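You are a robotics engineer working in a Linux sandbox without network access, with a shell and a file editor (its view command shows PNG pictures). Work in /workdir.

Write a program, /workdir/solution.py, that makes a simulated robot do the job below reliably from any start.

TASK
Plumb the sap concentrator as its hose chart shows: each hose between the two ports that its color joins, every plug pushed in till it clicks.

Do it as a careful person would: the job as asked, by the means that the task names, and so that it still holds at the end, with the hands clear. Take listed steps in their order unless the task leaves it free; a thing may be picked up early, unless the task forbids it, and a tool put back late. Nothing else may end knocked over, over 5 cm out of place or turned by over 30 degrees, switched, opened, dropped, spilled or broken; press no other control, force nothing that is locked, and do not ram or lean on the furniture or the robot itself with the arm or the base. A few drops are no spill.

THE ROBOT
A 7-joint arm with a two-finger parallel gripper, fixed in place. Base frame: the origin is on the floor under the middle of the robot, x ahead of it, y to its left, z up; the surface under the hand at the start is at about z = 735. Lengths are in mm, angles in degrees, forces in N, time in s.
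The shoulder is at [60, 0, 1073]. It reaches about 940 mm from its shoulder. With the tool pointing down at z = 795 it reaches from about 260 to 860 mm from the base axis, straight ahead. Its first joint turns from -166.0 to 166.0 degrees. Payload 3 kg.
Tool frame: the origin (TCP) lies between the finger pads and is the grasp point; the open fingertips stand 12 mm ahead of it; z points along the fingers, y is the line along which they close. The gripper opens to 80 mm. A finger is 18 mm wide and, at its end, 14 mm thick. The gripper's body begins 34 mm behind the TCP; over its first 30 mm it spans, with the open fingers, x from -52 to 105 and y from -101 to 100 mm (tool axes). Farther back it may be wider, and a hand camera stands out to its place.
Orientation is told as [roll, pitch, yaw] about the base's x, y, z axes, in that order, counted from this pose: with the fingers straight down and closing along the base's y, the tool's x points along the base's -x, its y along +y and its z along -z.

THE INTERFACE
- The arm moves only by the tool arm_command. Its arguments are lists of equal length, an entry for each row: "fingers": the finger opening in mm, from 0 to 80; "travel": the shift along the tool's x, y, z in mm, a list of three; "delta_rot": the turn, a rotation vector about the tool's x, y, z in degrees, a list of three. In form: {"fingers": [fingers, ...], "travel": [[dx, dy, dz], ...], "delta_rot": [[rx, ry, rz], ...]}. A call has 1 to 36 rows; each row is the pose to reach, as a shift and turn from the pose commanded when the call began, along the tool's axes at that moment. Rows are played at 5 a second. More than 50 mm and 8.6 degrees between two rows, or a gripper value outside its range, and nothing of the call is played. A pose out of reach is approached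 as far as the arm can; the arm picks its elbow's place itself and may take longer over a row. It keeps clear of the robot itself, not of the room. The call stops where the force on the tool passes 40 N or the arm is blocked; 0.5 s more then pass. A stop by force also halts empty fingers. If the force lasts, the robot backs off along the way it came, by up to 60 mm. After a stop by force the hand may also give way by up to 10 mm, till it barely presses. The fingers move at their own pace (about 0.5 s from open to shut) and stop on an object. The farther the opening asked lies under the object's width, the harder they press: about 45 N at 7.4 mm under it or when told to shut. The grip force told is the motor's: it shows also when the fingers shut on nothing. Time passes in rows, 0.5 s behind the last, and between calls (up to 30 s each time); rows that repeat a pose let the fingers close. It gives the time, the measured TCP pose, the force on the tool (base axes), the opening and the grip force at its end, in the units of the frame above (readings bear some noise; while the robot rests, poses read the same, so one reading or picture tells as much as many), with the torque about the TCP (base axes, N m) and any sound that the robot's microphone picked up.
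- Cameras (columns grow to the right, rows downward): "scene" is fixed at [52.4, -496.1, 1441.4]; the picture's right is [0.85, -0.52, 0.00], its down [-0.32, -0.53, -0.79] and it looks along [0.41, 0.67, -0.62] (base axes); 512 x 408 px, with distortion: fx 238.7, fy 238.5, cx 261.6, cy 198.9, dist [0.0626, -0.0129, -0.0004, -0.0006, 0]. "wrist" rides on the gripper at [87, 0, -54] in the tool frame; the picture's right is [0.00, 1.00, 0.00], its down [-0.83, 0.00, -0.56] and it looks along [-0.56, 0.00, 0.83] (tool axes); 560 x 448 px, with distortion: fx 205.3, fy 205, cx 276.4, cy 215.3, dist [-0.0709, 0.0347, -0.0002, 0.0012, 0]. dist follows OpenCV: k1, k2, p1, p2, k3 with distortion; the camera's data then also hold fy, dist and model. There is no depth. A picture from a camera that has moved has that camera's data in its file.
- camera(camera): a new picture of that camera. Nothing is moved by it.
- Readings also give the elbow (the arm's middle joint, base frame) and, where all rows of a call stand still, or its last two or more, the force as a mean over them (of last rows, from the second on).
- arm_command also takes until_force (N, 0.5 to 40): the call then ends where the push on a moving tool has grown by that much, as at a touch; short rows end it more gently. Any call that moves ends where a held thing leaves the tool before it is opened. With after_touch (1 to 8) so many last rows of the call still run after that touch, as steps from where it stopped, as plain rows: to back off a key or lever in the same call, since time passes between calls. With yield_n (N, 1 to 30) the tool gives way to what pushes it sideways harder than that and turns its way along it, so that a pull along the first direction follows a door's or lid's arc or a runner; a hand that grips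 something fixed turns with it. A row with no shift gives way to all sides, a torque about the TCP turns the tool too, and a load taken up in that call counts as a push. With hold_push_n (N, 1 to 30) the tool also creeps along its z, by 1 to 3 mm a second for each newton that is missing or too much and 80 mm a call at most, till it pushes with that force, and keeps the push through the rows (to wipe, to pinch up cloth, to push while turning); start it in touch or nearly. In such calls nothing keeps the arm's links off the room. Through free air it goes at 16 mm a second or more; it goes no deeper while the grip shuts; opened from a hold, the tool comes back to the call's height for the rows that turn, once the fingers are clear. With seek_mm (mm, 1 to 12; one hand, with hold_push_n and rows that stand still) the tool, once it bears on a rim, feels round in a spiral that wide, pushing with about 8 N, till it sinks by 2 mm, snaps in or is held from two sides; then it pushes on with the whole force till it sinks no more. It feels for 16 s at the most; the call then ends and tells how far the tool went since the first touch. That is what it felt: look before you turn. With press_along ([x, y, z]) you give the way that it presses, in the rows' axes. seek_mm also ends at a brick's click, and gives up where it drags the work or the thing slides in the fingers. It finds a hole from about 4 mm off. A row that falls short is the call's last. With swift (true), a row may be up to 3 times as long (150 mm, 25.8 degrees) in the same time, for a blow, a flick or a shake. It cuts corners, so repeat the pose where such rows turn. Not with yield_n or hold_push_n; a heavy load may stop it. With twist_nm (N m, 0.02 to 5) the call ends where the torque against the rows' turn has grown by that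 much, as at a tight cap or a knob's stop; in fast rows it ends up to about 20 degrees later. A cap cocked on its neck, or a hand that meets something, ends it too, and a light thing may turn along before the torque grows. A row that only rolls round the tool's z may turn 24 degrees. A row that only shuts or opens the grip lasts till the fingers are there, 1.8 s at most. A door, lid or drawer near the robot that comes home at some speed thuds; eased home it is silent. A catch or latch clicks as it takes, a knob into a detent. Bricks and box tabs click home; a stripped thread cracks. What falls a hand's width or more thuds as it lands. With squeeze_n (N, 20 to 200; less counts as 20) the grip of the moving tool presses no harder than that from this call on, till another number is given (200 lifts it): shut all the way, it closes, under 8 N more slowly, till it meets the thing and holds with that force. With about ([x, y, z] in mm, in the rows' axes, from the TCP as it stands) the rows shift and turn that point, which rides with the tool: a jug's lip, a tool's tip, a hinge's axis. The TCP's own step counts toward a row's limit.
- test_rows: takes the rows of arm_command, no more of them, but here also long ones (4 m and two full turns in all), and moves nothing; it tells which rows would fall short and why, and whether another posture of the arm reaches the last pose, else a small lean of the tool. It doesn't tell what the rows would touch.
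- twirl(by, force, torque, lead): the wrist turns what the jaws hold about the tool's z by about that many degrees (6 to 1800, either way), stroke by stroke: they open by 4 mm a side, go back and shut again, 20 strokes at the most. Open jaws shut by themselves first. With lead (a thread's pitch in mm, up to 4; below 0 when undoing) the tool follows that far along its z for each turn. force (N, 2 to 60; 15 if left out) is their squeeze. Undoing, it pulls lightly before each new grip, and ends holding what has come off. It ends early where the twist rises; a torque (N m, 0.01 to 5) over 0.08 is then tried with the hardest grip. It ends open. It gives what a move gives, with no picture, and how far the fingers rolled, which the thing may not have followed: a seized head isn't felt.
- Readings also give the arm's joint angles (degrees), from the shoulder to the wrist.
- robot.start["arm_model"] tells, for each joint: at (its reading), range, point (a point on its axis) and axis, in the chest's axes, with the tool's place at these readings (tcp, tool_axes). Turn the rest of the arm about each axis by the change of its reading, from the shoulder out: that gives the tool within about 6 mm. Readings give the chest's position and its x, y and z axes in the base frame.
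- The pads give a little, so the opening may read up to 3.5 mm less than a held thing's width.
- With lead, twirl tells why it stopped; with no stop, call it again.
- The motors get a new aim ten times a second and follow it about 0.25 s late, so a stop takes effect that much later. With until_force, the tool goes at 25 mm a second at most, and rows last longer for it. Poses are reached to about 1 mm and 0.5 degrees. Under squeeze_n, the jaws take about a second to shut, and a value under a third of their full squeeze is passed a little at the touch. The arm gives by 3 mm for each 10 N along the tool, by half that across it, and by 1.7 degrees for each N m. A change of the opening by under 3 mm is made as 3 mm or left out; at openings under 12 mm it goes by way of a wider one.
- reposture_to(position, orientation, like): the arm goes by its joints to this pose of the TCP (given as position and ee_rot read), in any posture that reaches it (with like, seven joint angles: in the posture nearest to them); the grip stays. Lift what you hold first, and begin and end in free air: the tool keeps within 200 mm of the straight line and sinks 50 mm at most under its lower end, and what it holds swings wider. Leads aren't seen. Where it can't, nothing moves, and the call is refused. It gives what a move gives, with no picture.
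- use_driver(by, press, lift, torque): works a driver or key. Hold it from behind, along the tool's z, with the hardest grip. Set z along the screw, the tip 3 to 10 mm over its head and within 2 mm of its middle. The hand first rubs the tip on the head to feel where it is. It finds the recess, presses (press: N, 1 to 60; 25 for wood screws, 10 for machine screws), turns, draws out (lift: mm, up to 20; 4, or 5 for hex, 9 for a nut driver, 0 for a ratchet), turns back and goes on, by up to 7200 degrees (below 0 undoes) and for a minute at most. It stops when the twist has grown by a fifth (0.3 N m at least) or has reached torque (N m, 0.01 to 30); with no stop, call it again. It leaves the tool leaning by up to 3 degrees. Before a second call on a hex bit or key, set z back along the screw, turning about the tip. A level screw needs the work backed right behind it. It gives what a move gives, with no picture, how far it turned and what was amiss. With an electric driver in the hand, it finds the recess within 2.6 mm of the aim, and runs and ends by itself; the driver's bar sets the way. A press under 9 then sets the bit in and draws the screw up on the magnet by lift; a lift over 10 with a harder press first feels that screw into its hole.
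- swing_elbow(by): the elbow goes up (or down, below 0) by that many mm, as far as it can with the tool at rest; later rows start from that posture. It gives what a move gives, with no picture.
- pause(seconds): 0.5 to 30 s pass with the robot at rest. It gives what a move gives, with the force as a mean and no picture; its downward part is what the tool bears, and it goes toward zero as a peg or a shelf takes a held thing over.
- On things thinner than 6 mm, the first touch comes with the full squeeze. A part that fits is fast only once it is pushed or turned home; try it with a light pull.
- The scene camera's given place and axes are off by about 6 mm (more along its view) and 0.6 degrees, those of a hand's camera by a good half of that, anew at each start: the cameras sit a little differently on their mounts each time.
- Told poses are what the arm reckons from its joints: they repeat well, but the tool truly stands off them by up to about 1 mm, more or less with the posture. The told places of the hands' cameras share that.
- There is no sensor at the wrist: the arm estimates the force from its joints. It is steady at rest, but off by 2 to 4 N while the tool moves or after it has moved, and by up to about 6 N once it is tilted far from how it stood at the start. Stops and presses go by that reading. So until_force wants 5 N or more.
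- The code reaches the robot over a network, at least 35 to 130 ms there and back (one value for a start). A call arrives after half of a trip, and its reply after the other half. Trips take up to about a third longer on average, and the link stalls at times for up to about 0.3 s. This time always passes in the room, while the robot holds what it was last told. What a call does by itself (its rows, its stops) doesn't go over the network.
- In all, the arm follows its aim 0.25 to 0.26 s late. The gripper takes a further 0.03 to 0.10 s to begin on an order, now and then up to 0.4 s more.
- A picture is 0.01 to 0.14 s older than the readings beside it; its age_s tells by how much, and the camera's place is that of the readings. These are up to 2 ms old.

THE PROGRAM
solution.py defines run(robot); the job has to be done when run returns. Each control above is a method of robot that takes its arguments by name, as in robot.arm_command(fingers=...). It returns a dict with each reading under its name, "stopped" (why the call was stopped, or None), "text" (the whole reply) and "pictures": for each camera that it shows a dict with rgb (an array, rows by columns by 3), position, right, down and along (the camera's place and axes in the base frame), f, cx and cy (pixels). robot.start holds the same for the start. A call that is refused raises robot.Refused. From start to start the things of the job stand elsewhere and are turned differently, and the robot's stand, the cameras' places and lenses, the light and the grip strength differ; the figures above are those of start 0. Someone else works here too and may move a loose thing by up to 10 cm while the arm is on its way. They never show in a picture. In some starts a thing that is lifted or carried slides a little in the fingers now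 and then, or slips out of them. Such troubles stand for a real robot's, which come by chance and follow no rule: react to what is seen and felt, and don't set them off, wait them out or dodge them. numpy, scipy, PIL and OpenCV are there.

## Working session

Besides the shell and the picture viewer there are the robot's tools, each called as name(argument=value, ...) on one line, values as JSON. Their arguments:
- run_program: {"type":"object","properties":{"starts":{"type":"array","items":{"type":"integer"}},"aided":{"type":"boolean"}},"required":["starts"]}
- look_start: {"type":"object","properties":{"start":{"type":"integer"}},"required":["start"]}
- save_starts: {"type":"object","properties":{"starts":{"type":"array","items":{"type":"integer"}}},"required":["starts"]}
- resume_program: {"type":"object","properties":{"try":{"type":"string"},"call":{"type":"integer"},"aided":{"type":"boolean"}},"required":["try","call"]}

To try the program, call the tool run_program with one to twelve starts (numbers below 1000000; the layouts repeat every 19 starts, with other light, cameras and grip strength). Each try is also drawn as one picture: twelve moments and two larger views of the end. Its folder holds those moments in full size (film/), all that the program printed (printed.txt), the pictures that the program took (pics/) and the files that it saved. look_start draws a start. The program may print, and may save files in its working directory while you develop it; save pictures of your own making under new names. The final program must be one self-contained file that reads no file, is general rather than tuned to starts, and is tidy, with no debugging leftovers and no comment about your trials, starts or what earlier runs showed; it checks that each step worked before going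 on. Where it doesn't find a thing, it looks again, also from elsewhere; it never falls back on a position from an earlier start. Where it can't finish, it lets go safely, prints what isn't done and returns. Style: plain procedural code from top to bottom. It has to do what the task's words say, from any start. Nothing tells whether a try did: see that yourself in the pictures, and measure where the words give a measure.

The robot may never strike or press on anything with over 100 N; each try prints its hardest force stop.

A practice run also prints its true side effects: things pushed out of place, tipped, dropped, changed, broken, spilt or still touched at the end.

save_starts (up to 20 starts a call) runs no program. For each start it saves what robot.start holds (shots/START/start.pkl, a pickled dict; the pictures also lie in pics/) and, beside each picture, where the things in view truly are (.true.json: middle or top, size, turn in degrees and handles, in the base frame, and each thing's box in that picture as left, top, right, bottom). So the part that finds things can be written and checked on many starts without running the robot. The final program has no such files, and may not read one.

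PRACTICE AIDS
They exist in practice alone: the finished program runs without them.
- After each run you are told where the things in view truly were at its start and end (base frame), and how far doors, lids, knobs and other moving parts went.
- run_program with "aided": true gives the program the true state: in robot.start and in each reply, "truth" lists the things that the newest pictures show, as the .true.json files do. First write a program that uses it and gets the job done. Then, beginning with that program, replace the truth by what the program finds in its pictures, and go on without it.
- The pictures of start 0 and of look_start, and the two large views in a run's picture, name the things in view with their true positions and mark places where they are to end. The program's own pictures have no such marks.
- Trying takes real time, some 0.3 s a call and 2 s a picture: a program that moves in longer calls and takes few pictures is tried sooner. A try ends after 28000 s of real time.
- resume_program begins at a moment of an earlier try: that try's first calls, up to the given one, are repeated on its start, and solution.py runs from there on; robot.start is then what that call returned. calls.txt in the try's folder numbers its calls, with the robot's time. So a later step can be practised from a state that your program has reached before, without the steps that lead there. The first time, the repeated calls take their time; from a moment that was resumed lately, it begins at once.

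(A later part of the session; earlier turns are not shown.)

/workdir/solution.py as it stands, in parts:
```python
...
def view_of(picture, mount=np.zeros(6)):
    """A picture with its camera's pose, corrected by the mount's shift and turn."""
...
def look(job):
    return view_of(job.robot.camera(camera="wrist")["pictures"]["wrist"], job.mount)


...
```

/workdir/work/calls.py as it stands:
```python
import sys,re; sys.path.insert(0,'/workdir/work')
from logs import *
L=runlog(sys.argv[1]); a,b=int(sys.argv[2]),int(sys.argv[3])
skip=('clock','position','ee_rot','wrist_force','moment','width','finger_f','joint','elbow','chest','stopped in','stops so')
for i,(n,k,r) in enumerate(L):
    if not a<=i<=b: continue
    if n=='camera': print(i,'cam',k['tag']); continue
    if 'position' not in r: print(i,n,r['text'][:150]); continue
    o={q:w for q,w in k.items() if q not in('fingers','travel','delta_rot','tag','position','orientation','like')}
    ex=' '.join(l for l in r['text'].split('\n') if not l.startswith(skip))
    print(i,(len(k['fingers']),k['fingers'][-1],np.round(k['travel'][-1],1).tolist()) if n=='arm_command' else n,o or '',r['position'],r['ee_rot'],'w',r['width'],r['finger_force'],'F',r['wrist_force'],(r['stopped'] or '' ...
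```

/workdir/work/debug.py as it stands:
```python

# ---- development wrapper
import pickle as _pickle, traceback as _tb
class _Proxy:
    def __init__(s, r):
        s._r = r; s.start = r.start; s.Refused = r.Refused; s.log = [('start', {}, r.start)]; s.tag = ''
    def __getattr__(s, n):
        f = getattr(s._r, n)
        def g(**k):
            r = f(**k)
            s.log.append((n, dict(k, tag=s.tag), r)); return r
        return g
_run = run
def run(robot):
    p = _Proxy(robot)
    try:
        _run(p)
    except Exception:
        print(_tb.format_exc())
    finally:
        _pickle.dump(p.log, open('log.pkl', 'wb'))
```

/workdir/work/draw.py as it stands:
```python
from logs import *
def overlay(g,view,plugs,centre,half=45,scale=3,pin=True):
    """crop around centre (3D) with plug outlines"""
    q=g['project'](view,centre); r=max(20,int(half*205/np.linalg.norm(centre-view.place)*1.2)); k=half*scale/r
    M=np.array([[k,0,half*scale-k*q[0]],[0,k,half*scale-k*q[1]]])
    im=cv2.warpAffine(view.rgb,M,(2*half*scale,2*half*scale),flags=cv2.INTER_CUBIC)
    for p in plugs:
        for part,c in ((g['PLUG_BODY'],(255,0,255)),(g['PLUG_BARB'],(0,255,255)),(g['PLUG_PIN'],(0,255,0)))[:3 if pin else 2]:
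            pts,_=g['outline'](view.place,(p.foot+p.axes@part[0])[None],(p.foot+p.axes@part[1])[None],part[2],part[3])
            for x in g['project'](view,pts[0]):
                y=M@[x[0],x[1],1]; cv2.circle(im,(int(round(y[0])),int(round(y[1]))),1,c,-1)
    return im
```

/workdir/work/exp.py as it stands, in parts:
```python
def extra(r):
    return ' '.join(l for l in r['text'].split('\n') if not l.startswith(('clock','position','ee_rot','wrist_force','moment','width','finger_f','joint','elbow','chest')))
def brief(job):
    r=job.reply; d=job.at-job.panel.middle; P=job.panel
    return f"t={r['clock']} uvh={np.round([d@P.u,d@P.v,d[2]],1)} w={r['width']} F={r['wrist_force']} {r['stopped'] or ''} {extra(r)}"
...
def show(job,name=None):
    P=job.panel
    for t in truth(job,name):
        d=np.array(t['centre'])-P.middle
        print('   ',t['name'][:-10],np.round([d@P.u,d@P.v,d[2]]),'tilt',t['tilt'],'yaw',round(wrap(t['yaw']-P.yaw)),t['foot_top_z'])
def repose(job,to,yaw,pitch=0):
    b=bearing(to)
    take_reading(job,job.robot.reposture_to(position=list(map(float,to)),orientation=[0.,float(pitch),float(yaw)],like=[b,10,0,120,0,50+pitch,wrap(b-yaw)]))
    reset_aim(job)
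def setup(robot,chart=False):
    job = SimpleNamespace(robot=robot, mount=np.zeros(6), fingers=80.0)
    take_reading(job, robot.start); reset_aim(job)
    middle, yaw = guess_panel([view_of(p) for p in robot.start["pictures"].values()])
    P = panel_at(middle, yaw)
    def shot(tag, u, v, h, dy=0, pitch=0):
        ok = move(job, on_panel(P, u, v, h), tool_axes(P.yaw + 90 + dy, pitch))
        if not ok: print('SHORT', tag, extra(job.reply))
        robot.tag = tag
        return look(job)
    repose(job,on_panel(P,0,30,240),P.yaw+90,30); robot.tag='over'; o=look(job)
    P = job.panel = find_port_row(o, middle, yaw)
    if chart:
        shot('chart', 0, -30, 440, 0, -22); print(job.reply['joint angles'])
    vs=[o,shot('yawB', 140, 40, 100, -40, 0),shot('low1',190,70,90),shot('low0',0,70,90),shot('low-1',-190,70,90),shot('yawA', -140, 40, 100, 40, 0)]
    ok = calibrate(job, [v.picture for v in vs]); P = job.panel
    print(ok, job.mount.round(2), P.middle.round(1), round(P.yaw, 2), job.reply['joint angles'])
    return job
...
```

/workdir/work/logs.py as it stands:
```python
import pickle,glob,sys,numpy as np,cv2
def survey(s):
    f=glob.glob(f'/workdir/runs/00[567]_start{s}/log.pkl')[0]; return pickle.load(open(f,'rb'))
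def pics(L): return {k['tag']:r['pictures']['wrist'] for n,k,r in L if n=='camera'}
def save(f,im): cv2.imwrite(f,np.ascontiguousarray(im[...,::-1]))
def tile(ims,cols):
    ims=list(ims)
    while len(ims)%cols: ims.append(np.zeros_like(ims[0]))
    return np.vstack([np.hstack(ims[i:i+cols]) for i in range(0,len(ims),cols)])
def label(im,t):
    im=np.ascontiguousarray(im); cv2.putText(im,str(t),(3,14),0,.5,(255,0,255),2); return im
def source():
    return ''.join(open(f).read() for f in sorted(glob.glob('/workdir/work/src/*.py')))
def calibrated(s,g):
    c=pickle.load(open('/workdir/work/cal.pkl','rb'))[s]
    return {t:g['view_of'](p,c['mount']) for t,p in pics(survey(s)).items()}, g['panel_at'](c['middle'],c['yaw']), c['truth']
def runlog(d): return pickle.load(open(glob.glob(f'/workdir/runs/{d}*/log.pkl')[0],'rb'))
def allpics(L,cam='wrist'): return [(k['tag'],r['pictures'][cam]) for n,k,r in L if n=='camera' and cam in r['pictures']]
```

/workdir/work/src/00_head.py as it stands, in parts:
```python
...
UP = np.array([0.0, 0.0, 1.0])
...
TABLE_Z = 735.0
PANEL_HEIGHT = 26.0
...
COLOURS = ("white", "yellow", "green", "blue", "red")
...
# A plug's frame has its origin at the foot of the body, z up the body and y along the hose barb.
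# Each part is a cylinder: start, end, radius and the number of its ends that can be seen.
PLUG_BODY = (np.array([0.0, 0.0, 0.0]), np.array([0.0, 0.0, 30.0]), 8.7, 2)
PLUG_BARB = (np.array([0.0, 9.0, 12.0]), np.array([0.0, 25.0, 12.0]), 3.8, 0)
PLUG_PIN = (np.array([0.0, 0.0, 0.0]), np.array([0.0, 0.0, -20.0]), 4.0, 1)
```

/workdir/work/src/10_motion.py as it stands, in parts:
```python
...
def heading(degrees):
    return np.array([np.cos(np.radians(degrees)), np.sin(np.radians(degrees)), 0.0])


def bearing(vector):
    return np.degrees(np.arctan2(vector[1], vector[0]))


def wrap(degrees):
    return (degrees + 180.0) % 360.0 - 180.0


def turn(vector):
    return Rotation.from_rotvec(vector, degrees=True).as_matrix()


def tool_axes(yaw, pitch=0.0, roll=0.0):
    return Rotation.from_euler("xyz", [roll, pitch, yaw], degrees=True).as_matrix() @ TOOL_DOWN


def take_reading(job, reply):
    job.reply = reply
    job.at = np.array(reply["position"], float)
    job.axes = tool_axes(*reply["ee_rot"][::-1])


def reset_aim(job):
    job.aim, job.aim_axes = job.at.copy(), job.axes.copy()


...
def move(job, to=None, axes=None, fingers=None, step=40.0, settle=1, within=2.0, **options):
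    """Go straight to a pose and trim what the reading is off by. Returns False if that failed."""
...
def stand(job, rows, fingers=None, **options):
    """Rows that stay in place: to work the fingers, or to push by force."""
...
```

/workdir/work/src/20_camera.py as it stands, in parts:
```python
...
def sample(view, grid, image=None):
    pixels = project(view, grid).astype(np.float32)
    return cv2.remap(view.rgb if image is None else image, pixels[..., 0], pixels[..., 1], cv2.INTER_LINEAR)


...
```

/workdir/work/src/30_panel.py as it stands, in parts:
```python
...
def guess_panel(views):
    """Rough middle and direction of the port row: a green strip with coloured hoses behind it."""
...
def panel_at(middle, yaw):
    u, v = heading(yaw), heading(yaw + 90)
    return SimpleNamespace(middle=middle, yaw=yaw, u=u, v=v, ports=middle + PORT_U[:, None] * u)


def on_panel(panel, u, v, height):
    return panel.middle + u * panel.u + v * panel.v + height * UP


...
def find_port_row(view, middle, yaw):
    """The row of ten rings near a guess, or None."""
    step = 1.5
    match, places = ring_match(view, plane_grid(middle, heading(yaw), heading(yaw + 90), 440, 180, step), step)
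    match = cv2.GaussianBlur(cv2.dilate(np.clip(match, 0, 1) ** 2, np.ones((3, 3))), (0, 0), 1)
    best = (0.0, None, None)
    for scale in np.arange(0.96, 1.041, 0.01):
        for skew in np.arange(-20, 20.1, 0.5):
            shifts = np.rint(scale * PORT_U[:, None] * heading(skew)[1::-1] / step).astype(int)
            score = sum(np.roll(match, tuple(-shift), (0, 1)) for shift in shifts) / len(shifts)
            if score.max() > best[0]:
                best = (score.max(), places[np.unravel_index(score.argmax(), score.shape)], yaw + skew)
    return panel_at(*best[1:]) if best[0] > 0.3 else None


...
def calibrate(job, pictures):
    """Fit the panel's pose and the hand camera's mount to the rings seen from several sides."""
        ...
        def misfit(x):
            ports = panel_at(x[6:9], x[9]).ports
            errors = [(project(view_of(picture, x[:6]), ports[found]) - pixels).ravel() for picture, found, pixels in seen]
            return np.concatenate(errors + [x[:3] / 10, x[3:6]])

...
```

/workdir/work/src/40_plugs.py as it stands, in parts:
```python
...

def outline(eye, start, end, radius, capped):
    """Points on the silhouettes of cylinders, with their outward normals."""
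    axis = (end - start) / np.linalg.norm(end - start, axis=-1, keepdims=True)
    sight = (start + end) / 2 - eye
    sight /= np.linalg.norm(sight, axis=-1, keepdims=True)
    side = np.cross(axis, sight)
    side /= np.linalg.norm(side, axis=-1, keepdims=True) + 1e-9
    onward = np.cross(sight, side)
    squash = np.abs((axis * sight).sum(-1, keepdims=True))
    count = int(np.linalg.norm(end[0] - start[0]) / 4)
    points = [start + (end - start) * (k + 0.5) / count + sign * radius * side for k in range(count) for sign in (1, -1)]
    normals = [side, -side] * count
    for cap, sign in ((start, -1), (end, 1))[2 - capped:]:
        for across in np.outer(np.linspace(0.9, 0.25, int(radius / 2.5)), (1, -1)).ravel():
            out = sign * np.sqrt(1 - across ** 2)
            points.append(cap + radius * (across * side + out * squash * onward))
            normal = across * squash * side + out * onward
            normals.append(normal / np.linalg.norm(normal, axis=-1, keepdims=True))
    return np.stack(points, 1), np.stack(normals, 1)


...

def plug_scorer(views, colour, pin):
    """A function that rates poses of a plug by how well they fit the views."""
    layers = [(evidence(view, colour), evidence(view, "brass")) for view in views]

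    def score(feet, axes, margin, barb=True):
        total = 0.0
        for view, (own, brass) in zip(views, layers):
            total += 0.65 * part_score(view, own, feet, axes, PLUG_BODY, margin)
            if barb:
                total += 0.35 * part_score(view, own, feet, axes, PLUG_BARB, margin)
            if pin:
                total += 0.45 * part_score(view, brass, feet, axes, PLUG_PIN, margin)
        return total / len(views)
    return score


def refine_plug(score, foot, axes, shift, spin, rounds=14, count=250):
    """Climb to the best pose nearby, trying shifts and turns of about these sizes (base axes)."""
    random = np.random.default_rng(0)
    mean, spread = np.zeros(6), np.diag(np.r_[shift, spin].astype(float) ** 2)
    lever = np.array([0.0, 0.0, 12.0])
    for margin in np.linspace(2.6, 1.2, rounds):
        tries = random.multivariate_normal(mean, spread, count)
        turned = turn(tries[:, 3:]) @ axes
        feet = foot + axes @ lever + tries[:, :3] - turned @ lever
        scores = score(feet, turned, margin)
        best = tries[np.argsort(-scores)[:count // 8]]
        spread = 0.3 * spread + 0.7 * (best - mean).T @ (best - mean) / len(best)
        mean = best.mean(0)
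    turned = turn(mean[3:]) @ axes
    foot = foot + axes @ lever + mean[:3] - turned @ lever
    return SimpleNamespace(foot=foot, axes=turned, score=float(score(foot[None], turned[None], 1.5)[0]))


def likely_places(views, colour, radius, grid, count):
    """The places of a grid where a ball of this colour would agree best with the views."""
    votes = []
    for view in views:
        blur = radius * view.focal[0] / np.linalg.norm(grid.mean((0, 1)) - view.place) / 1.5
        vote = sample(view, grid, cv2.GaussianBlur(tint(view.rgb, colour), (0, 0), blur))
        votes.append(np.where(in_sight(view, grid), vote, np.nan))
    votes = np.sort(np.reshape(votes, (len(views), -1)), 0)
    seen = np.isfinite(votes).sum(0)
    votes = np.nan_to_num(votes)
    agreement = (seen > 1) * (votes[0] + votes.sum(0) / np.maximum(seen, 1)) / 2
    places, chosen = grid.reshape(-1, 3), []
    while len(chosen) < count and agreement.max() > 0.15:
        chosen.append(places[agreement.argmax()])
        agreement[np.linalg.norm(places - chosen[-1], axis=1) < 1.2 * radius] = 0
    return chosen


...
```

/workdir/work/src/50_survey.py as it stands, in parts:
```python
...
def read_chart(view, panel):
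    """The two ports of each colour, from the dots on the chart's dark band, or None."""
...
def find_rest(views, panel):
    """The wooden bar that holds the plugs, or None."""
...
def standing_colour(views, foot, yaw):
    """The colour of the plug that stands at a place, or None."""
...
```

View /workdir/work/g.png

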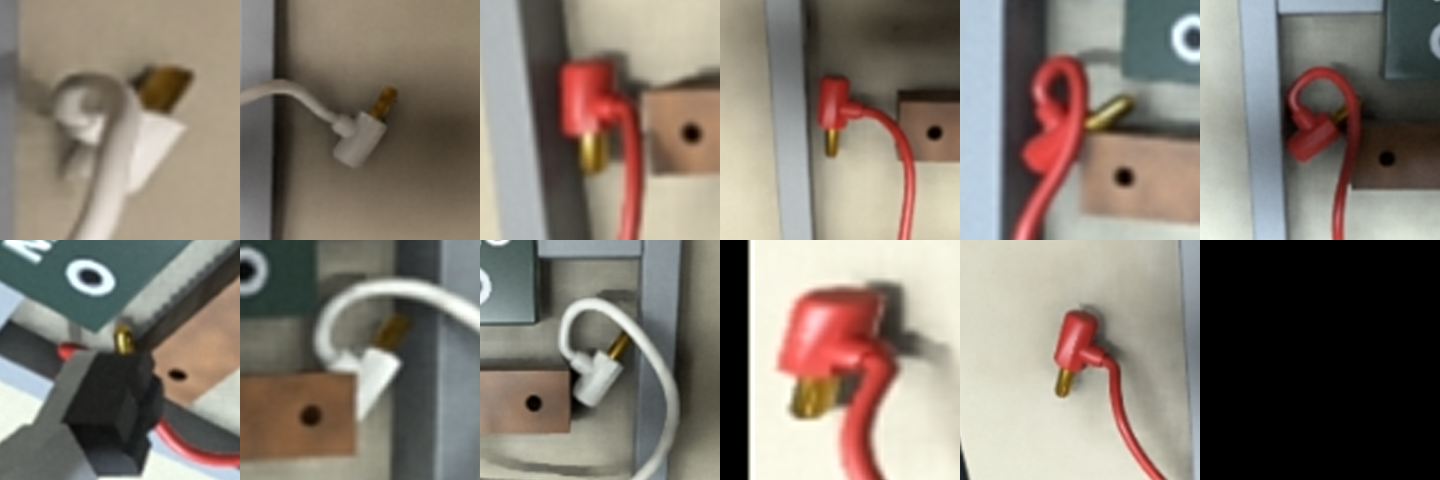

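```bash
cd /workdir
python3 - <<'E'
p='/workdir/work/src/00_head.py'; s=open(p).read()
s+='''
# How the tool stands to an upright plug: camera opposite the barb, fingers on the flats beside it.
HOLD = np.array([[0.0, -1.0, 0.0], [-1.0, 0.0, 0.0], [0.0, 0.0, -1.0]])
GRIP_HEIGHT = 24.0
TRAVEL_HEIGHT = 85.0
OPENING = 31.0

# Poses from which the work area is looked over: u, v, height above the panel, yaw and pitch.
LOOKOUTS = ((0, 65, 240, 0, 25), (310, 80, 160, 0, 12), (140, 40, 100, -40, 0),
            (0, 70, 100, 0, 0), (-140, 40, 100, 40, 0), (-310, 80, 160, 0, 12))
'''
open(p,'w').write(s)
p='/workdir/work/src/30_panel.py'; s=open(p).read()
s=s.replace("return np.concatenate(errors + [x[:3] / 10, x[3:6]])","return np.concatenate(errors + [x[:3] / 10, x[3:6], [(x[8] - TABLE_Z - PANEL_HEIGHT) / 1.5]])")
s=s.replace('''            score = sum(np.roll(match, tuple(-shift), (0, 1)) for shift in shifts) / len(shifts)
''','''            score = sum(np.roll(match, tuple(-shift), (0, 1)) for shift in shifts) / len(shifts)
''')
open(p,'w').write(s)
p='/workdir/work/src/10_motion.py'; s=open(p).read()
s+='''
def repose(job, to, yaw, pitch=0.0):
    """Go to a pose in free air with the elbow up, whatever posture the arm has drifted into."""
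    like = [bearing(to), 10, 0, 120, 0, 50 + pitch, wrap(bearing(to) - yaw)]
    try:
        take_reading(job, job.robot.reposture_to(position=to.tolist(), orientation=[0, pitch, wrap(yaw)], like=like))
        reset_aim(job)
    except job.robot.Refused:
        move(job, to, tool_axes(yaw, pitch))

'''
open(p,'w').write(s)
E
cat > work/src/60_hand.py <<'E'

# ---------------------------------------------------------------- picking and plugging

def height(job, place):
    return place[2] - job.panel.middle[2]


def at_height(job, place, level):
    return np.r_[place[:2], job.panel.middle[2] + level]


def square_to_panel(job, yaw=0.0, pitch=0.0):
    return tool_axes(job.panel.yaw + 90 + yaw, pitch)


def rise(job, level=TRAVEL_HEIGHT):
    if height(job, job.at) < level - 5:
        move(job, at_height(job, job.at, level), step=25, within=5)


def travel(job, to, axes, fingers=None, step=40.0):
    """Cross over everything on the table to a pose at travel height or above."""
    rise(job)
    return move(job, to, axes, fingers, step)


def holds_plug(job):
    return job.fingers == 0 and 12.5 < job.reply["width"] < 20


def let_go(job):
    stand(job, 3, OPENING)
    reset_aim(job)
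    move(job, job.at - 35 * job.axes[:, 2], step=20, within=8)


def look_from_above(job, place):
    """A picture with the camera over a place, the hand staying short of the pipes behind."""
    back = min(75.0, 170 - (place - job.panel.middle) @ job.panel.v)
    travel(job, at_height(job, place + back * job.panel.v, TRAVEL_HEIGHT + 10), square_to_panel(job), OPENING)
    return look(job)


def fit_standing(views, colour, foot, yaw, reach):
    """The pose of a plug that stands in a hole near a place."""
    score = plug_scorer(views, colour, pin=False)
    body = refine_plug(lambda *pose: score(*pose, barb=False), foot, turn(yaw * UP), (reach, reach, 0.4), (1.5, 1.5, 0))
    skews = np.arange(-110, 111, 5)
    choices = body.axes @ turn(np.outer(skews, UP))
    scores = score(np.tile(body.foot, (len(skews), 1)), choices, 1.5) - 0.03 * np.abs(skews) / 90
    return refine_plug(score, body.foot, choices[scores.argmax()], (0.7, 0.7, 0.3), (1.5, 1.5, 5), rounds=8)


def approach_standing(job, colour, foot):
    """Measure a plug that stands in a hole and hover over it. Returns its pose, or None if it isn't there."""
    above = look_from_above(job, foot)
    plug = fit_standing([above], colour, foot, job.panel.yaw, 4)
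    if plug.score < 0.25:
        return None
    yaw = bearing(plug.axes[:, 1]) - 90
    move(job, at_height(job, plug.foot, 70), turn(yaw * UP) @ HOLD)
    aslant = look(job)
    plug = fit_standing([above, aslant], colour, plug.foot, yaw, 1.5)
    still_there = plug_scorer([aslant], colour, pin=False)(plug.foot[None], plug.axes[None], 2.0, barb=False)[0] > 0.12
    return plug if still_there else None


def grip(job, to, axes, opening=OPENING):
    """Slide the open fingers down to a pose and shut them. Returns whether they hold a plug."""
    move(job, to - 30 * axes[:, 2], axes, opening, step=20, within=0.6)
    if not move(job, to, step=15, within=1.5, until_force=9) and np.linalg.norm(job.at - to) > 5:
        return False
    stand(job, 4, 0)
    return holds_plug(job)


def draw_out(job):
    """Lift a held plug out of its hole, giving way sideways so that its pin doesn't bind."""
    drawn = move(job, job.at - 26 * job.axes[:, 2], step=9, within=12, yield_n=2)
    reset_aim(job)
    return drawn and holds_plug(job)


def plug_in_hand(job, colour, foot, axes):
    """Where the held plug sits in the fingers, given where it is thought to sit (tool frame)."""
    score = plug_scorer([look(job)], colour, pin=True)

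    def in_tool_frame(feet, turned, margin):
        doubt = ((feet[:, 2] - foot[2]) / 3) ** 2
        return score(job.at + feet @ job.axes.T, job.axes @ turned, margin, barb=False) - 0.01 * doubt
    return refine_plug(in_tool_frame, foot, axes, (3, 0.7, 1.5), (1, 5, 0))


def clicked(job):
    return "snap" in str(job.reply.get("heard", ""))


def push_home(job):
    """From just above a hole: feel for it, then push till the plug clicks."""
    stand(job, 2, hold_push_n=30, seek_mm=4)
    if not clicked(job) and holds_plug(job):
        stand(job, 12, hold_push_n=30, yield_n=2)
    return clicked(job)

E
cat > work/e6.py <<'E'
def run(robot):
    job = SimpleNamespace(robot=robot, mount=np.zeros(6), fingers=80.0)
    take_reading(job, robot.start); reset_aim(job)
    middle, yaw = guess_panel([view_of(p) for p in robot.start["pictures"].values()])
    P=job.panel = panel_at(middle, yaw)
    repose(job,on_panel(P,0,20,420),P.yaw+90,-20); robot.tag='chart'; chart=look(job)
    pics=[]
    for i,(u,v,h,y,p) in enumerate(LOOKOUTS):
        if i==0: repose(job,on_panel(job.panel,u,v,h),job.panel.yaw+90+y,p)
        elif not move(job,on_panel(job.panel,u,v,h),square_to_panel(job,y,p)): print('SHORT',i,extra(job.reply))
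        robot.tag=f'look{i}'; pics.append(look(job).picture)
        if i==0: job.panel=find_port_row(view_of(pics[0]),middle,yaw)
    ok=calibrate(job,pics); P=job.panel
    views=[view_of(p,job.mount) for p in pics]
    wiring=read_chart(view_of(chart.picture,job.mount),P); rest=find_rest(views,P)
    slots=[standing_colour(views,f,rest.yaw) for f in rest.slots]
    robot.log.append(('cal',dict(tag=''),dict(mount=job.mount,middle=P.middle,yaw=P.yaw)))
    print(ok,P.middle.round(1),wiring and sum(wiring.values(),[]),''.join((c or '-')[0] for c in slots))
    def true_near(c,p):
        T=[t for t in job.robot.log[-1][2].get('truth',[]) if t['name']==c+' hose plug']
        return min(T,key=lambda t:np.linalg.norm(t['centre']-p)) if T else None
    for c in COLOURS:
        mine=[k for k in range(10) if slots[k]==c]
        if len(mine)<2: continue
        for n,(k,port) in enumerate(zip(mine,wiring[c])):
            robot.tag=f'pick{k}'
            plug=approach_standing(job,c,rest.slots[k])
            if plug is None: print(k,'NOT THERE'); continue
            t=true_near(c,plug.foot); e=plug.foot+plug.axes@[0,4.5,5]-t['centre']; yaw=bearing(plug.axes[:,1])-90
            out=f"{k} s{plug.score:.2f} e{e@P.u:.0f},{e@P.v:.0f},{e[2]:.0f},{wrap(yaw-t['yaw']):.0f} y{wrap(yaw-P.yaw):.0f}"
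            g=plug.foot+GRIP_HEIGHT*plug.axes[:,2]
            if not grip(job,g,turn(yaw*UP)@HOLD): print(out,'NOGRIP',brief(job)); let_go(job); continue
            foot=np.array([0,0,height(job,job.at)]); out+=f" w{job.reply['width']}"
            if not draw_out(job): print(out,'NODRAW',brief(job)); let_go(job); continue
            axes=square_to_panel(job,-20 if n==0 else 20)
            travel(job,at_height(job,P.ports[port],TRAVEL_HEIGHT),axes,step=20)
            if not holds_plug(job): print(out,'DROPPED',brief(job)); let_go(job); show(job,c); continue
            robot.tag=f'held{k}'; h=plug_in_hand(job,c,foot,HOLD.T)
            t=true_near(c,job.at); tip=h.foot-20*h.axes[:,2]
            tf=job.axes.T@(t['centre']-job.at)+[4.5,0,5] if t else 0
            out+=f" hand s{h.score:.2f} {np.round(h.foot-foot,1)} p{np.degrees(np.arcsin(h.axes[0,2])):.0f} true {np.round(tf-foot,0)} t{t and t['tilt']}"
            move(job,P.ports[port]+4*UP-axes@tip,axes,step=20,within=0.5)
            n0=len(robot.log); ok=push_home(job)
            print(out,'OK' if ok else 'FAIL '+brief(job),len(robot.log)-n0,f'h{height(job,job.at)-foot[2]:.1f}')
            let_go(job)
    travel(job,on_panel(P,0,30,240),square_to_panel(job,0,20),80); robot.tag='end'; look(job); print(job.reply['clock'],job.reply['joint angles'])
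E
python3 - <<'E'
p='/workdir/work/exp.py'; s=open(p).read()
a=s.index('def repose'); b=s.index('def setup')
open(p,'w').write(s[:a]+s[b:])
E
cat work/src/*.py work/exp.py work/e6.py work/debug.py > solution.py; python3 -c "import ast;ast.parse(open('solution.py').read())"
```

```text
(no output)
```

run_program(starts=[3,10], aided=true)

```text
start 3: the program ran to its end; ended at 406 s after 218 calls; force stops 0; side effects: none; picture: runs/010_start3/film.png
truly, at the start (base frame, mm): white hose middle [231.0, 739.0, 769.0]; white hose plug middle [183.0, 741.0, 766.0], turned -54.0 degrees; white hose plug middle [226.0, 683.0, 766.0], turned -53.0 degrees; yellow hose middle [348.0, 662.0, 767.0]; yellow hose plug middle [259.0, 638.0, 766.0], turned -53.0 degrees; yellow hose plug middle [302.0, 580.0, 766.0], turned -54.0 degrees; green hose middle [412.0, 548.0, 750.0]; green hose plug middle [336.0, 535.0, 766.0], turned -53.0 degrees; green hose plug middle [378.0, 477.0, 766.0], turned -54.0 degrees; blue hose middle [495.0, 450.0, 751.0]; blue hose plug middle [412.0, 432.0, 766.0], turned -53.0 degrees; blue hose plug middle [455.0, 374.0, 766.0], turned -53.0 degrees; red hose middle [575.0, 349.0, 751.0]; red hose plug middle [488.0, 329.0, 766.0], turned -53.0 degrees; red hose plug middle [531.0, 271.0, 766.0], turned -53.0 degrees; hose rest middle [353.0, 503.0, 748.0], turned -53.0 degrees
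truly, at the end (base frame, mm): white hose middle [157.0, 603.0, 767.0]; white hose plug middle [105.0, 602.0, 766.0], turned -56.0 degrees; white hose plug middle [181.0, 551.0, 780.0], turned -31.0 degrees; yellow hose middle [251.0, 571.0, 770.0]; yellow hose plug middle [149.0, 557.0, 766.0], turned -64.0 degrees; yellow hose plug middle [227.0, 474.0, 785.0], turned -39.0 degrees; green hose middle [346.0, 431.0, 794.0]; green hose plug middle [269.0, 437.0, 766.0], turned -65.0 degrees; green hose plug middle [350.0, 357.0, 768.0], turned -40.0 degrees; blue hose middle [418.0, 377.0, 774.0]; blue hose plug middle [313.0, 391.0, 781.0], turned -80.0 degrees; blue hose plug middle [394.0, 279.0, 786.0], turned -39.0 degrees; red hose middle [488.0, 333.0, 774.0]; red hose plug middle [388.0, 316.0, 782.0], turned -56.0 degrees; red hose plug middle [476.0, 232.0, 781.0], turned -32.0 degrees; hose rest middle [347.0, 500.0, 748.0], turned -53.0 degrees
True [288.2 412.8 760.8] [0, 2, 1, 3, 4, 6, 5, 8, 7, 9] wwyyggbbrr
0 s0.62 e2,-0,2,-11 y-20 w16.5 hand s0.62 [-6.   0.6  3.1] p4 true [-3.  2. -0.] t2 OK 1 h-0.1
1 s0.74 e0,3,-2,-2 y124 w16.7 hand s0.61 [-7.9  0.1  5.9] p7 true [-1.  1. -1.] t2 FAIL t=92.7 uvh=[-143.2   -8.2   43. ] w=16.5 F=[1.3, 1.0, 27.5]  mean force: [-0.61, -2.8, 27.94] 2 h19.6
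2 s0.61 e1,1,-2,0 y-9 w16.5 hand s0.71 [-2.8  0.5  0.7] p4 true [-1.  1. -1.] t0 OK 1 h0.1
3 s0.53 e1,0,-0,1 y52 w15.9 hand s0.76 [-5.   0.4  3. ] p14 true [-2.  1. -0.] t0 FAIL t=166.0 uvh=[-82.   -7.6  44.8] w=15.9 F=[0.1, 0.3, 29.0]  mean force: [-0.97, -2.23, 27.79] 2 h19.9
4 s0.75 e1,2,-1,0 y-9 w16.5 hand s0.69 [-4.3  0.5  4. ] p-5 true [-0.  1. -0.] t0 OK 1 h0.0
5 s0.64 e1,1,-2,-0 y31 w16.5 hand s0.66 [-5.4  1.   3.9] p-1 true [-2.  1. -1.] t2 OK 1 h-0.4
6 s0.59 e-0,-0,0,10 y2 w17.3 hand s0.59 [-1.   1.3  3.5] p-0 true [ 3.  2. -1.] t5 FAIL t=266.2 uvh=[32.5  5.4 40.5] w=16.2 F=[4.3, 0.4, 30.0]  mean force: [2.99, -0.34, 27.17] 2 h14.2
7 s0.70 e-0,1,-1,-0 y47 w16.7 hand s0.71 [-6.2  0.4  6.5] p1 true [-1.  1.  0.] t1 FAIL t=311.9 uvh=[204.7  -6.2  42.5] w=16.5 F=[-2.3, -0.5, 29.4]  mean force: [-1.67, -0.65, 28.06] 2 h19.5
8 s0.56 e1,-1,1,-0 y-8 w15.9 hand s0.62 [-4.2  0.4  3.3] p9 true [-0.  1. -1.] t0 FAIL t=356.3 uvh=[137.8  -5.4  45.1] w=15.9 F=[-0.9, -1.2, 27.5]  mean force: [-2.11, -2.23, 27.72] 2 h19.4
9 s0.60 e2,-1,2,-0 y42 w15.9 hand s0.51 [-4.5  0.2  6.7] p4 true [-2.  1.  3.] t1 FAIL t=399.6 uvh=[264.   -3.4  48.3] w=15.9 F=[-2.2, -2.1, 29.2]  mean force: [-3.27, -1.82, 27.93] 2 h22.4
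406.2 [25.4, 9.3, 34.4, 117.0, -0.1, 75.1, 15.4]

start 10: the program ran to its end; ended at 329 s after 199 calls; force stops 1, the hardest at 40 N; side effects: none; picture: runs/010_start10/film.png
truly, at the start (base frame, mm): white hose middle [329.0, 687.0, 751.0]; white hose plug middle [244.0, 662.0, 766.0], turned -44.0 degrees; white hose plug middle [296.0, 612.0, 766.0], turned -44.0 degrees; yellow hose middle [420.0, 596.0, 751.0]; yellow hose plug middle [336.0, 573.0, 766.0], turned -44.0 degrees; yellow hose plug middle [387.0, 522.0, 766.0], turned -45.0 degrees; green hose middle [511.0, 507.0, 751.0]; green hose plug middle [427.0, 483.0, 766.0], turned -44.0 degrees; green hose plug middle [478.0, 432.0, 766.0], turned -45.0 degrees; blue hose middle [602.0, 417.0, 750.0]; blue hose plug middle [518.0, 393.0, 766.0], turned -44.0 degrees; blue hose plug middle [570.0, 343.0, 766.0], turned -45.0 degrees; red hose middle [693.0, 327.0, 751.0]; red hose plug middle [609.0, 304.0, 766.0], turned -44.0 degrees; red hose plug middle [661.0, 253.0, 766.0], turned -45.0 degrees; hose rest middle [449.0, 454.0, 748.0], turned -44.0 degrees
truly, at the end (base frame, mm): white hose middle [313.0, 578.0, 771.0]; white hose plug middle [211.0, 566.0, 766.0], turned -64.0 degrees; white hose plug middle [291.0, 486.0, 766.0], turned -25.0 degrees; yellow hose middle [349.0, 540.0, 772.0]; yellow hose plug middle [254.0, 522.0, 781.0], turned -48.0 degrees; yellow hose plug middle [335.0, 442.0, 766.0], turned -25.0 degrees; green hose middle [477.0, 412.0, 772.0]; green hose plug middle [376.0, 401.0, 766.0], turned -65.0 degrees; green hose plug middle [455.0, 322.0, 766.0], turned -25.0 degrees; blue hose middle [534.0, 353.0, 769.0]; blue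 hose plug middle [419.0, 358.0, 766.0], turned -65.0 degrees; blue hose plug middle [537.0, 240.0, 766.0], turned -24.0 degrees; red hose middle [598.0, 291.0, 772.0]; red hose plug middle [496.0, 281.0, 766.0], turned -65.0 degrees; red hose plug middle [580.0, 197.0, 766.0], turned -25.0 degrees; hose rest middle [446.0, 457.0, 748.0], turned -45.0 degrees
True [391.6 378.2 760.8] [0, 2, 1, 3, 4, 6, 5, 8, 7, 9] wwyyggbbrr
0 s0.63 e-1,-1,0,-3 y-2 w16.2 hand s0.51 [-3.1  0.7  2.6] p-2 true [-3. -0.  0.] t1 OK 1 h0.1
1 s0.59 e-1,-3,-1,-2 y5 w16.6 hand s0.66 [-3.5  1.7  2.5] p8 true [-2. -1. -0.] t2 OK 1 h-0.3
2 s0.49 e-2,-2,0,-1 y-0 w15.8 hand s0.64 [-6.1  1.1  3.6] p9 true [-3. -0. -0.] t1 FAIL t=104.3 uvh=[-204.    -7.7   44.7] w=15.8 F=[-1.0, 1.3, 30.0]  mean force: [-1.47, -0.9, 27.82] 2 h19.7
3 s0.41 e-0,-2,0,0 y49 w15.8 hand s0.69 [-4.   1.4  2.3] p7 true [-2.  0. -1.] t1 OK 1 h-0.4
4 s0.59 e-2,-2,0,-0 y-0 w16.0 hand s0.77 [-5.3  2.   5. ] p-0 true [-1.  0.  0.] t2 OK 1 h-0.6
5 s0.58 e-1,-1,2,1 y31 w15.8 hand s0.71 [-5.9  1.5  5. ] p5 true [-1. -0. -1.] t3 OK 1 h-0.8
6 s0.60 e-1,-1,0,1 y-0 w15.8 hand s0.74 [-2.8  0.9  4.4] p5 true [-0. -1. -0.] t1 OK 1 h-0.2
7 s0.65 e-1,-1,3,-0 y48 w15.8 hand s0.66 [-3.4  1.3  1.9] p2 true [-1. -1. -0.] t1 OK 1 h-0.3
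8 s0.52 e-1,-1,-2,0 y-1 w16.6 hand s0.69 [-3.1  1.1  4.2] p4 true [-1. -0. -0.] t0 OK 1 h-0.1
9 s0.53 e-2,-1,-1,-2 y52 w16.6 hand s0.68 [-1.1  1.7  0.2] p5 true [ 0. -0. -1.] t3 OK 1 h-1.0
328.9 [25.5, 14.2, 24.5, 109.4, -4.3, 77.5, 6.8]
```

```bash
cd /workdir; python3 work/calls.py 010_start10 0 300 | grep -n -B6 -A4 "passed\|40 N\|blocked" | cut -c1-260; cat > work/a11.py <<'E'
import sys,time; sys.path.insert(0,'work')
from draw import *
exec(source())
def records(run):
    L=runlog(run); cal=[r for n,k,r in L if n=='cal'][0]; P=panel_at(cal['middle'],cal['yaw'])
    return L,cal['mount'],P
if __name__=='__main__':
  ims=[]
  for run in ('010_start3','010_start10'):
    L,mount,P=records(run)
    for n,k,r in L:
        if n=='arm_command' and 'seek_mm' not in k and k['fingers'][-1]==0 and len(k['fingers'])==4 and not np.any(k['travel']): gh=r['position'][2]-P.middle[2]
        if n=='camera' and k['tag'].startswith('held'):
            v=view_of(r['pictures']['wrist'],mount); at=np.array(last['position']); ax=tool_axes(*last['ee_rot'][::-1])
            p=SimpleNamespace(foot=at+ax@[0,0,gh],axes=ax@HOLD.T)
            ims.append(label(overlay(globals(),v,[p],p.foot,26,4),k['tag']))
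        if 'position' in r: last=r
  save('work/g.png',tile(ims,7))
E
python3 work/a11.py
```

```text
Traceback (most recent call last):
  File "/workdir/work/calls.py", line 8, in <module>
    if 'position' not in r: print(i,n,r['text'][:150]); continue
                                      ~^^^^^^^^
KeyError: 'text'
```

View /workdir/work/g.png

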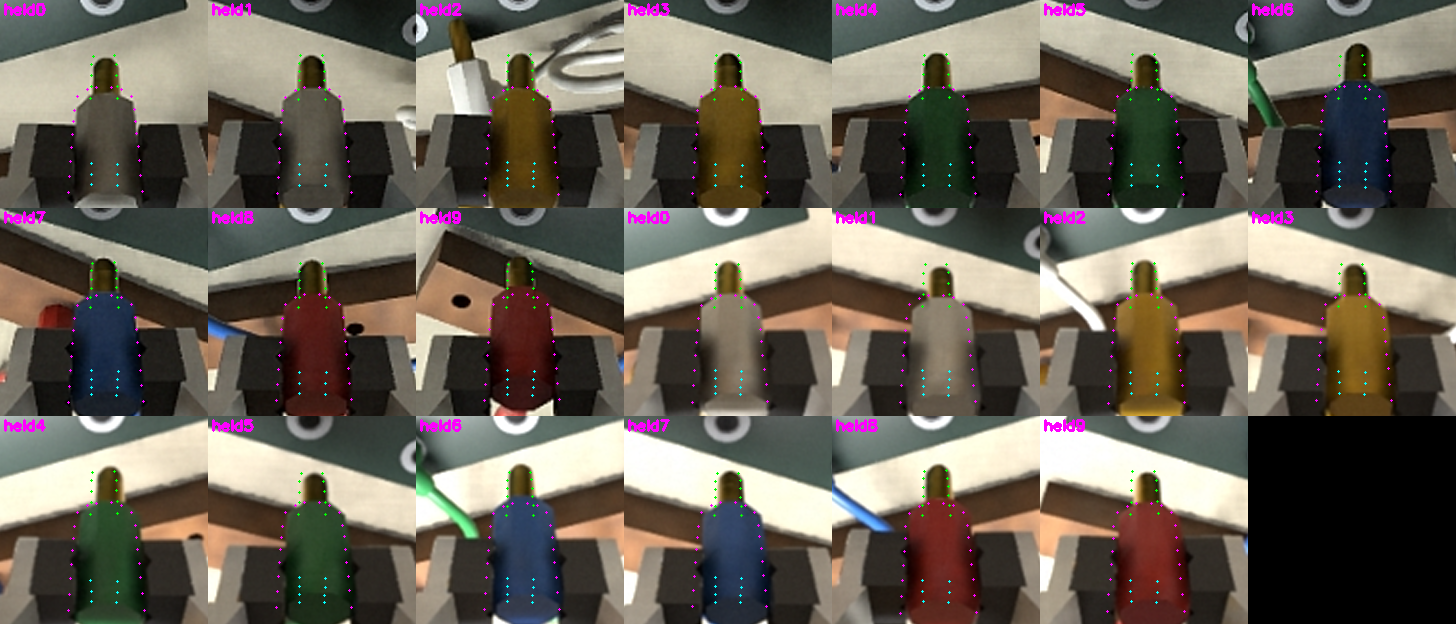

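```bash
cd /workdir; sed -i "s/print(i,n,r\['text'\]\[:150\])/print(i,n,r.get('text','')[:150])/" work/calls.py; sed -i "s/'stopped in','stops so'/'stopped in','stops so','mean force'/" work/calls.py; python3 work/calls.py 010_start10 0 300 > /tmp/c.txt; grep -n "stopped" /tmp/c.txt | grep -v "sank" | cut -c1-250;  python3 work/calls.py 010_start3 0 300 | grep "stopped" | grep -v sank | cut -c1-250
```

```text
104:103 (2, 0.0, [0.0, 0.0, 0.0]) {'hold_push_n': 30, 'seek_mm': 4} [369.9, 399.0, 785.4] [-1.3, -2.1, 25.0] w 16.0 47.1 F [1.1, 1.2, 1.5] stopped in row 2: the force on the tool passed its limit at 40 N (the  the tool went since the first touch: [4.
```

```bash
cd /workdir; python3 - <<'E'
p='/workdir/work/src/40_plugs.py'; s=open(p).read()
a=s.index('def refine_plug'); b=s.index('def likely_places')
s=s[:a]+'''def refine_plug(score, foot, axes, shift, spin, rounds=12, count=200):
    """Climb to the best pose nearby, where shifts and turns of about these sizes are to be expected."""
    random = np.random.default_rng(0)
    mean, spread = np.zeros(6), np.eye(6)

    def poses(tries):
        turned = turn(tries[:, 3:] * spin) @ axes
        return foot + 12 * (axes[:, 2] - turned[:, :, 2]) + tries[:, :3] * shift, turned

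    for margin in np.linspace(2.6, 1.2, rounds):
        tries = random.multivariate_normal(mean, spread, count)
        scores = score(*poses(tries), margin) - 0.005 * (tries ** 2).sum(1)
        best = tries[np.argsort(-scores)[:count // 8]]
        spread = 0.3 * spread + 0.7 * (best - mean).T @ (best - mean) / len(best)
        mean = best.mean(0)
    feet, turned = poses(mean[None])
    return SimpleNamespace(foot=feet[0], axes=turned[0], score=float(score(feet, turned, 1.5)[0]))


'''+s[b:]
a=s.index('def outline'); b=s.index('def plug_scorer')
s=s[:a]+'''def outline(eye, start, end, radius, ends):
    """Points on the silhouettes of cylinders, in pairs that face each other, with their outward normals."""
    axis = (end - start) / np.linalg.norm(end - start, axis=-1, keepdims=True)
    sight = (start + end) / 2 - eye
    sight /= np.linalg.norm(sight, axis=-1, keepdims=True)
    side = np.cross(axis, sight)
    side /= np.linalg.norm(side, axis=-1, keepdims=True) + 1e-9
    onward = np.cross(sight, side)
    count = int(np.linalg.norm(end[0] - start[0]) / 4)
    points = [start + (end - start) * (k + 0.5) / count + sign * radius * side for k in range(count) for sign in (1, -1)]
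    normals = [side, -side] * count
    squash = 1.0 if ends == "round" else np.abs((axis * sight).sum(-1, keepdims=True))
    for cap, sign in {"flat": ((start, -1), (end, 1)), "round": ((end, 1),), "hidden": ()}[ends]:
        for across in (0.85, -0.85, 0.55, -0.55, 0.2, -0.2):
            out = sign * np.sqrt(1 - across ** 2)
            points.append(cap + radius * (across * side + out * squash * onward))
            normal = across * squash * side + out * onward
            normals.append(normal / np.linalg.norm(normal, axis=-1, keepdims=True))
    return np.stack(points, 1), np.stack(normals, 1)


def part_score(view, layers, feet, axes, part, margin):
    """How well a part of a plug shows in a view, for many poses at once."""
    start, end = feet + axes @ part[0], feet + axes @ part[1]
    points, normals = outline(view.place, start, end, *part[2:])
    inner, outer = (sample(view, points + sign * margin * normals, layers) for sign in (-1, 1))
    change = inner[..., 1:] - outer[..., 1:]
    edge = change[..., 0] if change.shape[-1] == 1 else np.tanh(1.5 * np.linalg.norm(change, axis=-1))
    core = sample(view, points / 2 + (start + end)[:, None] / 4, layers)[..., 0]
    support = inner[..., 0] * edge * (0.4 + 0.6 * core)
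    return 0.3 * support.mean(1) + 0.7 * np.minimum(support[:, ::2], support[:, 1::2]).mean(1)


'''+s[b:]
open(p,'w').write(s)
p='/workdir/work/src/00_head.py'; s=open(p).read()
s=s.replace('radius and the number of its ends that can be seen.','radius and how its ends look.')
s=s.replace('8.7, 2)','8.5, "flat")').replace('3.8, 0)','4.0, "hidden")').replace('np.array([0.0, 0.0, -20.0]), 4.0, 1)','np.array([0.0, 0.0, -16.3]), 3.7, "round")')
open(p,'w').write(s)
E
cat > work/a12.py <<'E'
import sys,time; sys.path.insert(0,'work')
from a11 import *
def tr(r,c,p):
    T=[t for t in r.get('truth',[]) if t['name']==c+' hose plug']
    return min(T,key=lambda t:np.linalg.norm(t['centre']-p)) if T else None
for run in sys.argv[1:]:
    L,mount,P=records(run); vs=[]
    for n,k,r in L:
        if n=='arm_command' and 'seek_mm' not in k and k['fingers'][-1]==0 and len(k['fingers'])==4 and not np.any(k['travel']): gh=r['position'][2]-P.middle[2]
        if n=='camera' and k['tag'].startswith(('held','pick')):
            v=view_of(r['pictures']['wrist'],mount); at=np.array(last['position']); ax=tool_axes(*last['ee_rot'][::-1]); c=COLOURS[int(k['tag'][4:])//2]
        if n=='camera' and k['tag'].startswith('pick'):
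            vs.append(v)
            if len(vs)==2:
                t=tr(r,c,at); g=np.array(t['centre'])-4.5*heading(t['yaw']+90); g[2]=P.middle[2]
                p0=fit_standing(vs[:1],c,g+[3,-3,0],P.yaw,4); p=fit_standing(vs,c,p0.foot,bearing(p0.axes[:,1])-90,1.5); vs=[]
                out=k['tag']
                for p in (p0,p):
                    e=p.foot+p.axes@[0,4.5,5]-t['centre']; out+=f" s{p.score:.2f} e{e@P.u:5.1f},{e@P.v:5.1f},{e[2]:5.1f},{wrap(bearing(p.axes[:,1])-90-t['yaw']):3.0f} t{np.degrees(np.arccos(p.axes[2,2])):.0f}/{t['tilt']}"
        if n=='camera' and k['tag'].startswith('held'):
            score=plug_scorer([v],c,True); foot=np.array([0,0,gh])
            h=refine_plug(lambda f,t,m:score(at+f@ax.T,ax@t,m,barb=False),foot,HOLD.T,(3,1.5,0.01),(.5,2,0))
            t=tr(r,c,at); tf=ax.T@(t['centre']-at)+[4.5,0,5]; tip=h.foot-20*h.axes[:,2]
            print(out,f" | s{h.score:.2f} {np.round(h.foot-foot,1)} tipx {tip[0]:.1f} p{np.degrees(np.arcsin(h.axes[0,2])):.0f} true {np.round(tf-foot,1)} t{t['tilt']}")
        if 'position' in r: last=r
E
python3 work/a12.py 010_start3 010_start10
```

```text
pick0 s0.66 e  1.6,  0.6, -0.1, -2 t2/2 s0.64 e  3.5, -0.3, -0.3,-30 t2/2  | s0.64 [-0.9  0.6  0. ] tipx -0.9 p-0 true [-2.6  1.9 -0.3] t2
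pick1 s0.54 e  3.5,  8.7, -0.1,-99 t4/2 s0.74 e  1.6,  2.0, -0.7, -3 t4/2  | s0.64 [-1.5  0.  -0. ] tipx -1.8 p1 true [-1.4  0.7 -1.3] t2
pick2 s0.59 e  1.1,  0.5,  0.2,  0 t4/0 s0.59 e  0.9,  0.3, -0.3,  0 t4/0  | s0.75 [-1.   0.7 -0. ] tipx -1.0 p0 true [-0.5  1.2 -0.7] t0
pick3 s0.64 e  1.3,  0.6,  0.3,  2 t5/0 s0.55 e  1.5, -0.1,  0.0,  2 t3/0  | s0.78 [-0.   0.2 -0. ] tipx -1.4 p4 true [-1.5  0.8 -0. ] t0
pick4 s0.72 e  1.1,  1.3,  0.2, -1 t4/0 s0.68 e  1.5,  0.6,  0.0,  0 t5/0  | s0.75 [-0.3  0.4 -0. ] tipx -1.4 p3 true [-0.4  1.4 -0.3] t0
pick5 s0.74 e  1.8,  0.8, -0.8,  1 t2/3 s0.67 e  1.7,  0.8, -1.1, -0 t2/3  | s0.76 [ 0.1  0.8 -0. ] tipx -1.0 p3 true [-1.6  0.9 -0.5] t2
pick6 s0.59 e  0.4,  0.8,  0.2, -0 t1/1 s0.60 e  0.4, -0.1, -0.2,  4 t3/1  | s0.66 [ 2.8  1.1 -0. ] tipx 2.8 p-0 true [ 2.6  1.8 -0.8] t5
pick7 s0.80 e  1.2, -0.5, -0.2,  0 t1/0 s0.70 e  1.6, -0.9, -0.1,  0 t1/0  | s0.74 [ 1.   0.2 -0. ] tipx 0.2 p2 true [-1.   0.8  0.2] t1
pick8 s0.66 e  1.0, -1.4, -0.1,  0 t2/0 s0.57 e  0.9, -1.2, -0.1,  0 t1/0  | s0.67 [ 0.9  0.3 -0.1] tipx -1.2 p6 true [-0.5  0.5 -0.7] t0
pick9 s0.68 e  1.8, -0.5,  0.1,  1 t1/2 s0.62 e  1.5, -1.3,  0.2, -1 t1/2  | s0.57 [ 3.  0. -0.] tipx 2.6 p1 true [-1.8  0.8  3. ] t1
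pick0 s0.84 e -1.3, -1.4, -0.1, -1 t1/0 s0.64 e -1.4, -1.3, -0.0, -2 t1/0  | s0.61 [ 0.4  0.4 -0. ] tipx -0.3 p2 true [-2.6 -0.1  0.1] t1
pick1 s0.83 e  0.4, -3.5, -1.1,  2 t0/4 s0.61 e -0.7, -2.8, -1.1, -1 t1/4  | s0.76 [-2.1  1.6 -0. ] tipx -2.5 p1 true [-2.4 -0.6 -0.5] t2
pick2 s0.68 e -0.2, -1.3,  0.2,  3 t3/0 s0.50 e -1.8, -1.8,  0.1, -2 t1/0  | s0.65 [ 0.7  0.7 -0.1] tipx -1.4 p6 true [-2.6 -0.3 -0.4] t1
pick3 s0.40 e  0.7, -1.2, -1.1,  3 t3/3 s0.39 e -0.5, -1.8, -0.4, -1 t1/3  | s0.72 [-1.4  1.3 -0. ] tipx -2.2 p2 true [-1.7  0.1 -1.2] t1
pick4 s0.76 e -2.4, -1.2, -0.0, -1 t2/0 s0.63 e -1.7, -1.7,  0.1,  0 t1/0  | s0.80 [ 0.7  1.6 -0. ] tipx -0.4 p3 true [-1.3  0.1  0.1] t2
pick5 s0.66 e  0.1, -1.8, -1.2,  2 t2/4 s0.54 e -0.2, -1.3, -0.9,  1 t1/4  | s0.67 [-0.6  1.2 -0. ] tipx -1.6 p3 true [-0.9 -0.3 -0.7] t3
pick6 s0.65 e -0.8, -1.1,  0.1,  1 t1/0 s0.62 e -1.1, -0.9,  0.1,  0 t1/0  | s0.76 [ 2.6  0.9 -0.1] tipx 0.5 p6 true [-0.1 -0.9 -0.2] t1
pick7 s0.78 e -0.6, -0.8, -0.1,  1 t1/3 s0.65 e -1.0, -0.9,  0.2,  1 t1/3  | s0.75 [-0.2  1.2 -0. ] tipx -0.6 p1 true [-1.5 -0.9 -0.4] t1
pick8 s0.53 e -1.6, -1.9, -0.2,  0 t1/0 s0.52 e -1.7, -1.8, -0.3,  0 t1/0  | s0.74 [ 1.9  1.1 -0. ] tipx 0.1 p5 true [-1.  -0.2 -0.3] t0
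pick9 s0.57 e -4.9,  1.0, -1.1, -3 t3/4 s0.46 e -2.6,  0.0, -1.6, -1 t2/4  | s0.81 [-0.9  1.5 -0. ] tipx -2.0 p3 true [ 0.1 -0.3 -0.6] t3
```

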